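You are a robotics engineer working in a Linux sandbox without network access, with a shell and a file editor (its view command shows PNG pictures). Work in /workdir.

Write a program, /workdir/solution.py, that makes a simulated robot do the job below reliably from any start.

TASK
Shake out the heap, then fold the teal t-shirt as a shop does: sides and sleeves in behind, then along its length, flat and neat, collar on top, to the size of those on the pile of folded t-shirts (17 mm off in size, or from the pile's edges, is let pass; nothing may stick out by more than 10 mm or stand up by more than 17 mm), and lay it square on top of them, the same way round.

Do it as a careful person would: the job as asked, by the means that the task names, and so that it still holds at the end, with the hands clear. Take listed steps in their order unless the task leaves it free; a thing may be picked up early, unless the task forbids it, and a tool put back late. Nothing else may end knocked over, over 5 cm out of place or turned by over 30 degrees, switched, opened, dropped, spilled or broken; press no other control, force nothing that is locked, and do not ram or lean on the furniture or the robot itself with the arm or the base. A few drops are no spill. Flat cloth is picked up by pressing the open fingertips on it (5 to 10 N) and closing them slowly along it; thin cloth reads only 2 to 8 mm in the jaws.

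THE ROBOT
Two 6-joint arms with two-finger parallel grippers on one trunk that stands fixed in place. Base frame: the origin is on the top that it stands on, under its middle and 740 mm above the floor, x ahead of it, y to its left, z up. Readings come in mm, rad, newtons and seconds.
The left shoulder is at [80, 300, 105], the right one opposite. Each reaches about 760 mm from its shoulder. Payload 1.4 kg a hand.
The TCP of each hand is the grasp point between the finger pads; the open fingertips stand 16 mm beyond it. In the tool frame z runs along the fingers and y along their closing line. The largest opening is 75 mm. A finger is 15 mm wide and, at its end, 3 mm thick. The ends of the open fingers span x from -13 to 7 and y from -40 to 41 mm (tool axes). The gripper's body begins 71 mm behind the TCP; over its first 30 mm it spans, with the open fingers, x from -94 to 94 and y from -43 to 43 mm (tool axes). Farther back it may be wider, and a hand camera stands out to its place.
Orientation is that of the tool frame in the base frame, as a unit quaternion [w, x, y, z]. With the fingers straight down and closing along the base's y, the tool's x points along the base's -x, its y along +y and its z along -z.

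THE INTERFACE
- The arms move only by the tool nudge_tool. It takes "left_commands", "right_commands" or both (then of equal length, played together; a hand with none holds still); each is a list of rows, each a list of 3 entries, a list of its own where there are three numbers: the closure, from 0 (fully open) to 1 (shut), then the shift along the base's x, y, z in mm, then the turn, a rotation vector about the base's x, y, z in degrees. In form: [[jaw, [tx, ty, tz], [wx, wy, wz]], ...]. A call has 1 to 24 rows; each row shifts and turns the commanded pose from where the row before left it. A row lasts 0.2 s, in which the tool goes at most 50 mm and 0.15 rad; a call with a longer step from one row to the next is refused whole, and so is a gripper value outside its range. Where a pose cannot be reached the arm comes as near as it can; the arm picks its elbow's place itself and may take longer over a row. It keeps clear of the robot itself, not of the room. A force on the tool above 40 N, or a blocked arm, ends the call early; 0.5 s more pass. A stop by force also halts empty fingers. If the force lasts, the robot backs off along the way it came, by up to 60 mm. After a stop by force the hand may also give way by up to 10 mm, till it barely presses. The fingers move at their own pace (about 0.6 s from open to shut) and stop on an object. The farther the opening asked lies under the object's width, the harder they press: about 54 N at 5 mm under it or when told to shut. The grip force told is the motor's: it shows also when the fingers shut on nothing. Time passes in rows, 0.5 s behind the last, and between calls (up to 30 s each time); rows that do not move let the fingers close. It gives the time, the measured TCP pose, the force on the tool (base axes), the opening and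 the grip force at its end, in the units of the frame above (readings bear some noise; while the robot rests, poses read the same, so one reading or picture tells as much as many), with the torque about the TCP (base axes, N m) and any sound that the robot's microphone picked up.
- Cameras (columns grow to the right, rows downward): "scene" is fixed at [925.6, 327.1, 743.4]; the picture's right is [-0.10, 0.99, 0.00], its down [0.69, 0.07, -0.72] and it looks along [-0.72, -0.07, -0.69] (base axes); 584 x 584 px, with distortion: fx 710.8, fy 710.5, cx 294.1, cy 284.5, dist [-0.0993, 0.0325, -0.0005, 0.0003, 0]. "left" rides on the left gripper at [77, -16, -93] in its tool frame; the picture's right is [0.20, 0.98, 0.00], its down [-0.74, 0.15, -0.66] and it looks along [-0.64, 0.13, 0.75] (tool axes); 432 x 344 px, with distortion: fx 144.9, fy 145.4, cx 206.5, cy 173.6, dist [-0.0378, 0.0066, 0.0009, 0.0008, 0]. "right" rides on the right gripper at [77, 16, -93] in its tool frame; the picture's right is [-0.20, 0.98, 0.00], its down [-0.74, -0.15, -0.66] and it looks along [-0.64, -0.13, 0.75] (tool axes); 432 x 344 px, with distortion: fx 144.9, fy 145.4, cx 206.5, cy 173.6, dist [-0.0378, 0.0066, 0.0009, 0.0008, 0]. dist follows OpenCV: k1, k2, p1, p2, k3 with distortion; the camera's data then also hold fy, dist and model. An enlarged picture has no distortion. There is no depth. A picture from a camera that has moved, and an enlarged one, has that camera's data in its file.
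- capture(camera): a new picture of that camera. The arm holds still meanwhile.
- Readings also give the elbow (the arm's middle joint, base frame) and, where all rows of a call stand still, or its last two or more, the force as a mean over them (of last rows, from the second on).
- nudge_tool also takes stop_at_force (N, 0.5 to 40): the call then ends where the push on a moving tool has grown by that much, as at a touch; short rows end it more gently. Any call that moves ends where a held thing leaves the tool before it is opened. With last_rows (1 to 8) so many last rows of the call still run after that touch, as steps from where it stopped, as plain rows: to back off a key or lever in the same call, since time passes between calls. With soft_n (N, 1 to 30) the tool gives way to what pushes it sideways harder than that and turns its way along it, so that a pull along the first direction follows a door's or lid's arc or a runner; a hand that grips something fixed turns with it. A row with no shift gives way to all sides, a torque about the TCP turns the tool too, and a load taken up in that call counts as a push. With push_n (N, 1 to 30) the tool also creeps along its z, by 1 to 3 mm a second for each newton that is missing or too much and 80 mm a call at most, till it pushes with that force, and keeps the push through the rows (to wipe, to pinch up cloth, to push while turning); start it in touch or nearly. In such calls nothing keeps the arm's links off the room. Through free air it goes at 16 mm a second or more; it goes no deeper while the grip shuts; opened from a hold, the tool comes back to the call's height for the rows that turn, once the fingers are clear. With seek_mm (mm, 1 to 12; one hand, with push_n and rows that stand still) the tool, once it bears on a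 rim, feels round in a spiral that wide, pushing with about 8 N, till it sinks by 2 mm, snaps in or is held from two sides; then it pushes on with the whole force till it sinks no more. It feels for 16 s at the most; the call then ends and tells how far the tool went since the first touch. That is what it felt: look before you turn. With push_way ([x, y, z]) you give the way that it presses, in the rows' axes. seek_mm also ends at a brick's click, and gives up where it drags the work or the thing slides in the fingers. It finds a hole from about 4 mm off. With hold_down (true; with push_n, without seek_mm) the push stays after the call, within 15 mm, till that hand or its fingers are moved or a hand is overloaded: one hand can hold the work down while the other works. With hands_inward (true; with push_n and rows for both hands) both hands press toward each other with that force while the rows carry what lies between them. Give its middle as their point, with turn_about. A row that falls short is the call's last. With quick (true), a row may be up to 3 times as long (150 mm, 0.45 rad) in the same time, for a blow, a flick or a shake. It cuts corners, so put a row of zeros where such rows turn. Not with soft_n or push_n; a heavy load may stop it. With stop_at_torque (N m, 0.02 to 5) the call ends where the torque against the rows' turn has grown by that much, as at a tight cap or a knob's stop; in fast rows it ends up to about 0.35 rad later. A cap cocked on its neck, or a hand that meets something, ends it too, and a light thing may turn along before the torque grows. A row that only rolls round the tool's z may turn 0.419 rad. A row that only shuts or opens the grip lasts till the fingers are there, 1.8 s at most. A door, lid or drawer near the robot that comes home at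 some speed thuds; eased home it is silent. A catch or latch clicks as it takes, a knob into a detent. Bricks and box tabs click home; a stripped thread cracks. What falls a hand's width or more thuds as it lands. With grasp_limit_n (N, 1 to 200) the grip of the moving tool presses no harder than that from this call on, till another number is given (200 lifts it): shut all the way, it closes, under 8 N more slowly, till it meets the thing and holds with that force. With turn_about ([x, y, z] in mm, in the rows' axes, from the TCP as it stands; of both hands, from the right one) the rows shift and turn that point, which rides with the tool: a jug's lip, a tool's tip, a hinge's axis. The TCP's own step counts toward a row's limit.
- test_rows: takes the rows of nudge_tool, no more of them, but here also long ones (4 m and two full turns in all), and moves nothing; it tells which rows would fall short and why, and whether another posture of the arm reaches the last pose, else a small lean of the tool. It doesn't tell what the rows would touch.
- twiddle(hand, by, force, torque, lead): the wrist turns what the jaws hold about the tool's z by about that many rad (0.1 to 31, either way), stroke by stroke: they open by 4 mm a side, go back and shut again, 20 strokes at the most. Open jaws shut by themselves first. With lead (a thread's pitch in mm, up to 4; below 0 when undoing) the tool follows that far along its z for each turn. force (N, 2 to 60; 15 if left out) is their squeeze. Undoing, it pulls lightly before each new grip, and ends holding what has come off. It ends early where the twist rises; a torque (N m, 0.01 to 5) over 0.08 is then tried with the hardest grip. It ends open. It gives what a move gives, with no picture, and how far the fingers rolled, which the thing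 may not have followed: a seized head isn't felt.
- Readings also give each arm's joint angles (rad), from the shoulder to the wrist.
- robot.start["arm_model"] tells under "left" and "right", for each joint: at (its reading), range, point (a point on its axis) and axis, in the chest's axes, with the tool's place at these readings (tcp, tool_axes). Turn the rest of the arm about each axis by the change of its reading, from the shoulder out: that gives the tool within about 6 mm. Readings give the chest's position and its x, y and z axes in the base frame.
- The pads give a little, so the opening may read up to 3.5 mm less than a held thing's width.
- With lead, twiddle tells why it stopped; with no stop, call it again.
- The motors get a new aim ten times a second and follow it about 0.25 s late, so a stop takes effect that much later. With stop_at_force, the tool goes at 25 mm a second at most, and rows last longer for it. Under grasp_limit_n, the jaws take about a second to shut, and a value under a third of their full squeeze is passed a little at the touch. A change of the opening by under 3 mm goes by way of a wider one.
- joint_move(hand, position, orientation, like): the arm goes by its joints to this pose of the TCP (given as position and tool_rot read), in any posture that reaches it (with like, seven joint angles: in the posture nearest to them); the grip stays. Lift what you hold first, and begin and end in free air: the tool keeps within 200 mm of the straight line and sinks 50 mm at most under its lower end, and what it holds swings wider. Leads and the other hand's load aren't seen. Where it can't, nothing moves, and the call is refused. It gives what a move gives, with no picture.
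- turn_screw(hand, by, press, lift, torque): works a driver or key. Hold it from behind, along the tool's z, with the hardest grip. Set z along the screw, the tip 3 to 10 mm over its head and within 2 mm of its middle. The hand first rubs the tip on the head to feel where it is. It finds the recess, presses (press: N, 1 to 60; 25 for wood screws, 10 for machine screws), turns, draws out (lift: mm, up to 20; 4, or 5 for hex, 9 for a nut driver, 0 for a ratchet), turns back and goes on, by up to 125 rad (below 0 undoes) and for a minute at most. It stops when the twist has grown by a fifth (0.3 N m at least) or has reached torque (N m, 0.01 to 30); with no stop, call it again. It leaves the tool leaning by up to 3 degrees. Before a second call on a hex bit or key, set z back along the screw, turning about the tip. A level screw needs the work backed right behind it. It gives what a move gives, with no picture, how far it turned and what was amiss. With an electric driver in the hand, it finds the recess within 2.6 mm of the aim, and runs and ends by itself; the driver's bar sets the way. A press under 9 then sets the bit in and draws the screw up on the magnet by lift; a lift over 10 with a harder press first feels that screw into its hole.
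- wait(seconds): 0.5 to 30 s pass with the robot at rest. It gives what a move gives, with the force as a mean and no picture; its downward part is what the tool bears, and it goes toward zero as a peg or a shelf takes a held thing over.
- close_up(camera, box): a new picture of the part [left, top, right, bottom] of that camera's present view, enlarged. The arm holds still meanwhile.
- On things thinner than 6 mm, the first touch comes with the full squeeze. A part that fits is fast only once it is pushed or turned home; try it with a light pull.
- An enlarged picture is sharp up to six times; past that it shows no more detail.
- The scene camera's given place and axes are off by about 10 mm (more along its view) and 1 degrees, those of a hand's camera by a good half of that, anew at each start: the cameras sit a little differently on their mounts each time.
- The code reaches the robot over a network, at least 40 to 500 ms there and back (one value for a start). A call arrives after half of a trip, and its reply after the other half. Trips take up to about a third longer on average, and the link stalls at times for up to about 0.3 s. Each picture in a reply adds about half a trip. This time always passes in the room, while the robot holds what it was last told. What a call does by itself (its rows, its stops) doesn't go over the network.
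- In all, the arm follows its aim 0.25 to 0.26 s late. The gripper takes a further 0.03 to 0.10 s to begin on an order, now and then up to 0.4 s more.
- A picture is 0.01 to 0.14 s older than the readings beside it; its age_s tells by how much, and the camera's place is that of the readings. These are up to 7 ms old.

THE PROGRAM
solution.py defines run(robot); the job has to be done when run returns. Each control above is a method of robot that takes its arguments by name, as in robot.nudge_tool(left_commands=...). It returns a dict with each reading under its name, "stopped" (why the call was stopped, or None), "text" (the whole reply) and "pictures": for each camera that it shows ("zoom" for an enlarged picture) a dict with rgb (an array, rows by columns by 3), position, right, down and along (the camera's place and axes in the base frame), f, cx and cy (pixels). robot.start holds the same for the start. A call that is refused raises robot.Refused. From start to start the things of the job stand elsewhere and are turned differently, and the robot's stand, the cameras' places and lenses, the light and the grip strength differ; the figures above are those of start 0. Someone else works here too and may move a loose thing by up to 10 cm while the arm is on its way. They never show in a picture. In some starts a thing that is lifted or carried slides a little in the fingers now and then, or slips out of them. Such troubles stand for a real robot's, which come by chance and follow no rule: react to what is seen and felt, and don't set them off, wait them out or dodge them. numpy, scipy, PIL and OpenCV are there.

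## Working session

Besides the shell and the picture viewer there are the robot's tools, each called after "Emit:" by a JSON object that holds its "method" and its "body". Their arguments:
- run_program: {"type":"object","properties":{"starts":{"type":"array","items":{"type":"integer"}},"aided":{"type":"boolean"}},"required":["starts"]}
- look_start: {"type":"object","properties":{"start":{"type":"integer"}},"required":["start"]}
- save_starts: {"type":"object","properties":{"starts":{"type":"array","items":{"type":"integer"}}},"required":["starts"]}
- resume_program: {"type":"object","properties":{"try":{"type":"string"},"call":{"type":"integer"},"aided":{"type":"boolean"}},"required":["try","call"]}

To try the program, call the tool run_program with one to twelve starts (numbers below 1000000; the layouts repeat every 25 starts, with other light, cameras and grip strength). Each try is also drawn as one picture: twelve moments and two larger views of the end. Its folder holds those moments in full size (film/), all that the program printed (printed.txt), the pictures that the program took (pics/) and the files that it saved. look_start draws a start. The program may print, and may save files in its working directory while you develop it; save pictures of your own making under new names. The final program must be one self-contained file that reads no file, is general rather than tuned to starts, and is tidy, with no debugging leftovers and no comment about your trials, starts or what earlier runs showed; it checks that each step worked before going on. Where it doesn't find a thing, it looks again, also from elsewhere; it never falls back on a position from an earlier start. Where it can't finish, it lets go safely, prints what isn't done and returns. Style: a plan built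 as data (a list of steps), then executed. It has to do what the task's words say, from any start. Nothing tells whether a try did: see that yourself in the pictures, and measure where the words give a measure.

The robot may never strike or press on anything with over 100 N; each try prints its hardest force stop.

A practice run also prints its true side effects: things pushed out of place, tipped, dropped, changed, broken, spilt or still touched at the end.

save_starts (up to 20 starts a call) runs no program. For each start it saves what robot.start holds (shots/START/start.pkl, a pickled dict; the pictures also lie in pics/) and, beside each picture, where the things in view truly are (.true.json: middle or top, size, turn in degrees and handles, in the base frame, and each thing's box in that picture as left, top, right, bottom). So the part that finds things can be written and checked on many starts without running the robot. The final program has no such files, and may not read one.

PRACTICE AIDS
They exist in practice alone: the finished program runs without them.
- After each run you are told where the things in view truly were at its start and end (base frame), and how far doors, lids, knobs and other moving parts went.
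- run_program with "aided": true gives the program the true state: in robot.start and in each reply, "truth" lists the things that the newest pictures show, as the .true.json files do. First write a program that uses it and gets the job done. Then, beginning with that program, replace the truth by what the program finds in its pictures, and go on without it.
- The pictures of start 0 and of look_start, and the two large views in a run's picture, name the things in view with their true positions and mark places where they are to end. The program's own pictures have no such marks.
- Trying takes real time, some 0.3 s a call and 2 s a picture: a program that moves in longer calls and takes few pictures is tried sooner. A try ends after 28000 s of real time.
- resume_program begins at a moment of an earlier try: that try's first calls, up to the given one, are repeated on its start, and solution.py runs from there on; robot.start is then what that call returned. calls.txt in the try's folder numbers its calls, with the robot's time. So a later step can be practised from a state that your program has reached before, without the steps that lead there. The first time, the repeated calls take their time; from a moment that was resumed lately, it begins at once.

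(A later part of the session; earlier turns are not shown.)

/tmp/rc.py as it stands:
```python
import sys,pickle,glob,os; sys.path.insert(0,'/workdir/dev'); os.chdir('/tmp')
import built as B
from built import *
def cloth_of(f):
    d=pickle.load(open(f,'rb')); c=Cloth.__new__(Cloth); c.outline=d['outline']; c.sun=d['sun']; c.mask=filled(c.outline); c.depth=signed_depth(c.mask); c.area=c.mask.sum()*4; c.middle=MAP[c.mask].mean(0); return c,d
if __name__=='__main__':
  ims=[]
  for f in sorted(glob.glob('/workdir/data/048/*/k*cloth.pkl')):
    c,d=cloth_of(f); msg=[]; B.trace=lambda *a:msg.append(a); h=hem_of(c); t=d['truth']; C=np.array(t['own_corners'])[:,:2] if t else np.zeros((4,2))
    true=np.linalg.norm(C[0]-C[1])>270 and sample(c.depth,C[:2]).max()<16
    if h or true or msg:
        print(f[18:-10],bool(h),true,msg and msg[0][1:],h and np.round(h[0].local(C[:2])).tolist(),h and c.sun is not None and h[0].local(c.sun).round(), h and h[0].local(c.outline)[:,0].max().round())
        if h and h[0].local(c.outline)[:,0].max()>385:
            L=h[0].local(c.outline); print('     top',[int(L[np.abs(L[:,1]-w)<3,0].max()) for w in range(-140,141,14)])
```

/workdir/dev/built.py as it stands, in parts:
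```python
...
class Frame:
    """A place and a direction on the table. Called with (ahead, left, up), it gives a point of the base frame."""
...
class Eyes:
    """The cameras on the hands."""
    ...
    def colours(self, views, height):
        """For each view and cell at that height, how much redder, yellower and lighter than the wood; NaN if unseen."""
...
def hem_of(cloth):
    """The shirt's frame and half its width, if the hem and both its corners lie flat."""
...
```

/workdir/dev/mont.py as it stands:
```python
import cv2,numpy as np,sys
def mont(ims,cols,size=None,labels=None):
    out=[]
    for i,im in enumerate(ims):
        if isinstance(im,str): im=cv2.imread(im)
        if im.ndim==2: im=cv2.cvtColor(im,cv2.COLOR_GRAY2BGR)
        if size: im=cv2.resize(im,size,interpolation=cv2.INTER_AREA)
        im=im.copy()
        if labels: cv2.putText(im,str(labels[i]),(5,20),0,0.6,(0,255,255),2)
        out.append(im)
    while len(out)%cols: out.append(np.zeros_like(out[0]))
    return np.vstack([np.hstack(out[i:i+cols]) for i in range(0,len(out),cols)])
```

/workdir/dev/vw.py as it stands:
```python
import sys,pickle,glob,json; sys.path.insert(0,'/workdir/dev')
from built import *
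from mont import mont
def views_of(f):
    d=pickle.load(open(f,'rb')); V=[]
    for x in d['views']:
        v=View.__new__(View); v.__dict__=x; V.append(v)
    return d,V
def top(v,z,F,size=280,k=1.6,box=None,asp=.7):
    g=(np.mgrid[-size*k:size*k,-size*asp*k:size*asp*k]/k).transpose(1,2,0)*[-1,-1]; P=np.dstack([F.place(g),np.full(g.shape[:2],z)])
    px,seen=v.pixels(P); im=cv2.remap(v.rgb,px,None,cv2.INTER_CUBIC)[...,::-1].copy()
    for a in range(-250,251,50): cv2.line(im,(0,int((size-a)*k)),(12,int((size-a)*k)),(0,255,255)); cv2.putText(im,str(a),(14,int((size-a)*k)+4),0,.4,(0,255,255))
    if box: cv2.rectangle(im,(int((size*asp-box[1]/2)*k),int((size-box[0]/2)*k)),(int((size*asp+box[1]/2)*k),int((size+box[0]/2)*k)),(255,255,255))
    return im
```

```bash
cd /workdir/dev; cat > /tmp/sun.py <<'E'
import sys; sys.path.insert(0,'/workdir/dev'); sys.path.insert(0,'/tmp')
from vw import *
from rc import cloth_of
import built as B; B.trace=lambda *a:0
ims=[];lab=[]
for f in ['15/k008','16/k020','5/k015','9/k015','9/k017','9/k019','2/k003','22/k013','18/k003','11/k003','23/k014','14/k003','19/k003','13/k009']:
    f0=f; f=f'/workdir/data/048/{f}_cloth.pkl'; d,V=views_of(f); c,_=cloth_of(f); e=Eyes.__new__(Eyes); e.wood=d['wood']; R,Y,L=e.colours(V,4); out=[]
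    for r,y,l in zip(R,Y,L):
        m=(c.depth>8)&np.isfinite(r); s=m&(y>np.nanmax(y[m])-.15)&(l>np.median(l[m])); out.append((np.median([r[s],y[s],l[s]],1).round(2).tolist(),int(s.sum()*4),np.median([r[m],y[m],l[m]],1).round(2).tolist()))
    print(f0,*out,{h:np.exp(w).round().tolist() for h,w in d['wood'].items()})
    h=hem_of(c)
    if h and len(ims)<8:
        for v in V: ims.append(top(v,4,Frame(h[0](210),h[0].angle),270,.9,None,1)); lab.append(f0)
cv2.imwrite('/workdir/dev/m1.png',mont(ims,4,None,lab))
E
python -W ignore /tmp/sun.py
```

```text
15/k008 ([-0.2199999988079071, 0.18000000715255737, 0.5400000214576721], 1624, [-0.6700000166893005, -0.28999999165534973, 0.18000000715255737]) ([-0.23999999463558197, 0.14000000059604645, 0.699999988079071], 1532, [-0.6800000071525574, -0.3100000023841858, 0.33000001311302185]) {'left': [165.0, 136.0, 110.0], 'right': [164.0, 127.0, 98.0]}
16/k020 ([-0.23999999463558197, 0.10000000149011612, 0.5699999928474426], 1908, [-0.6700000166893005, -0.2800000011920929, 0.2199999988079071]) ([-0.6800000071525574, -0.20999999344348907, 0.3100000023841858], 61156, [-0.6899999976158142, -0.25, 0.27000001072883606]) {'left': [190.0, 149.0, 123.0], 'right': [234.0, 187.0, 155.0]}
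5/k015 ([-0.20000000298023224, 0.20999999344348907, 0.5099999904632568], 1688, [-0.6800000071525574, -0.30000001192092896, 0.09000000357627869]) ([-0.2199999988079071, 0.1899999976158142, 0.7200000286102295], 1756, [-0.699999988079071, -0.3400000035762787, 0.30000001192092896]) {'left': [184.0, 147.0, 112.0], 'right': [151.0, 116.0, 85.0]}
9/k015 ([-0.1599999964237213, 0.30000001192092896, 0.550000011920929], 1656, [-0.6899999976158142, -0.30000001192092896, 0.07999999821186066]) ([-0.23000000417232513, 0.28999999165534973, 0.8600000143051147], 1668, [-0.7200000286102295, -0.3199999928474426, 0.4000000059604645]) {'left': [172.0, 135.0, 101.0], 'right': [139.0, 107.0, 78.0]}
9/k017 ([-0.17000000178813934, 0.30000001192092896, 0.5899999737739563], 1648, [-0.6800000071525574, -0.30000001192092896, 0.1599999964237213]) ([-0.2199999988079071, 0.2800000011920929, 0.8600000143051147], 1816, [-0.7099999785423279, -0.3199999928474426, 0.4300000071525574]) {'left': [172.0, 135.0, 101.0], 'right': [139.0, 107.0, 78.0]}
9/k019 ([-0.05999999865889549, 0.5099999904632568, 0.17000000178813934], 172, [-0.6800000071525574, -0.30000001192092896, 0.10999999940395355]) ([-0.23000000417232513, 0.25999999046325684, 0.8600000143051147], 920, [-0.7099999785423279, -0.3199999928474426, 0.4399999976158142]) {'left': [172.0, 135.0, 101.0], 'right': [139.0, 107.0, 78.0]}
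2/k003 ([-0.18000000715255737, 0.2800000011920929, 0.5400000214576721], 1484, [-0.6899999976158142, -0.3100000023841858, 0.10000000149011612]) ([-0.2199999988079071, 0.25999999046325684, 0.6700000166893005], 1364, [-0.699999988079071, -0.3199999928474426, 0.23999999463558197]) {'left': [184.0, 139.0, 104.0], 'right': [166.0, 125.0, 92.0]}
22/k013 ([-0.07000000029802322, 0.5099999904632568, 0.3400000035762787], 1184, [-0.699999988079071, -0.30000001192092896, 0.019999999552965164]) ([-0.10999999940395355, 0.44999998807907104, 0.7300000190734863], 688, [-0.7099999785423279, -0.33000001311302185, 0.38999998569488525]) {'left': [175.0, 137.0, 105.0], 'right': [140.0, 105.0, 77.0]}
18/k003 ([-0.09000000357627869, 0.44999998807907104, 0.3799999952316284], 516, [-0.6800000071525574, -0.2800000011920929, 0.05999999865889549]) ([-0.17000000178813934, 0.30000001192092896, 0.6899999976158142], 1412, [-0.699999988079071, -0.3199999928474426, 0.28999999165534973]) {'left': [196.0, 153.0, 124.0], 'right': [155.0, 119.0, 95.0]}
11/k003 ([-0.20000000298023224, 0.2800000011920929, 0.5600000023841858], 1548, [-0.6800000071525574, -0.28999999165534973, 0.17000000178813934]) ([-0.20999999344348907, 0.25, 0.7300000190734863], 1412, [-0.699999988079071, -0.3400000035762787, 0.36000001430511475]) {'left': [183.0, 140.0, 111.0], 'right': [157.0, 113.0, 86.0]}
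23/k014 ([-0.10000000149011612, 0.4099999964237213, 0.5600000023841858], 940, [-0.6899999976158142, -0.30000001192092896, 0.20999999344348907]) ([-0.20000000298023224, 0.36000001430511475, 0.699999988079071], 856, [-0.699999988079071, -0.3199999928474426, 0.3400000035762787]) {'left': [157.0, 124.0, 102.0], 'right': [159.0, 122.0, 95.0]}
14/k003 ([-0.07000000029802322, 0.5, 0.4099999964237213], 544, [-0.6899999976158142, -0.30000001192092896, -0.05000000074505806]) ([-0.09000000357627869, 0.4699999988079071, 0.6100000143051147], 400, [-0.7200000286102295, -0.3199999928474426, 0.14000000059604645]) {'left': [183.0, 129.0, 95.0], 'right': [143.0, 109.0, 84.0]}
19/k003 ([-0.1599999964237213, 0.4399999976158142, 0.49000000953674316], 448, [-0.6899999976158142, -0.28999999165534973, 0.07000000029802322]) ([-0.10000000149011612, 0.4300000071525574, 0.5299999713897705], 196, [-0.7099999785423279, -0.3199999928474426, 0.14000000059604645]) {'left': [189.0, 139.0, 107.0], 'right': [155.0, 116.0, 87.0]}
13/k009 ([-0.20000000298023224, 0.44999998807907104, 0.4399999976158142], 608, [-0.699999988079071, -0.3100000023841858, 0.05999999865889549]) ([-0.14000000059604645, 0.46000000834465027, 0.6499999761581421], 212, [-0.7099999785423279, -0.3199999928474426, 0.2800000011920929]) {'left': [205.0, 166.0, 128.0], 'right': [157.0, 119.0, 90.0]}
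```

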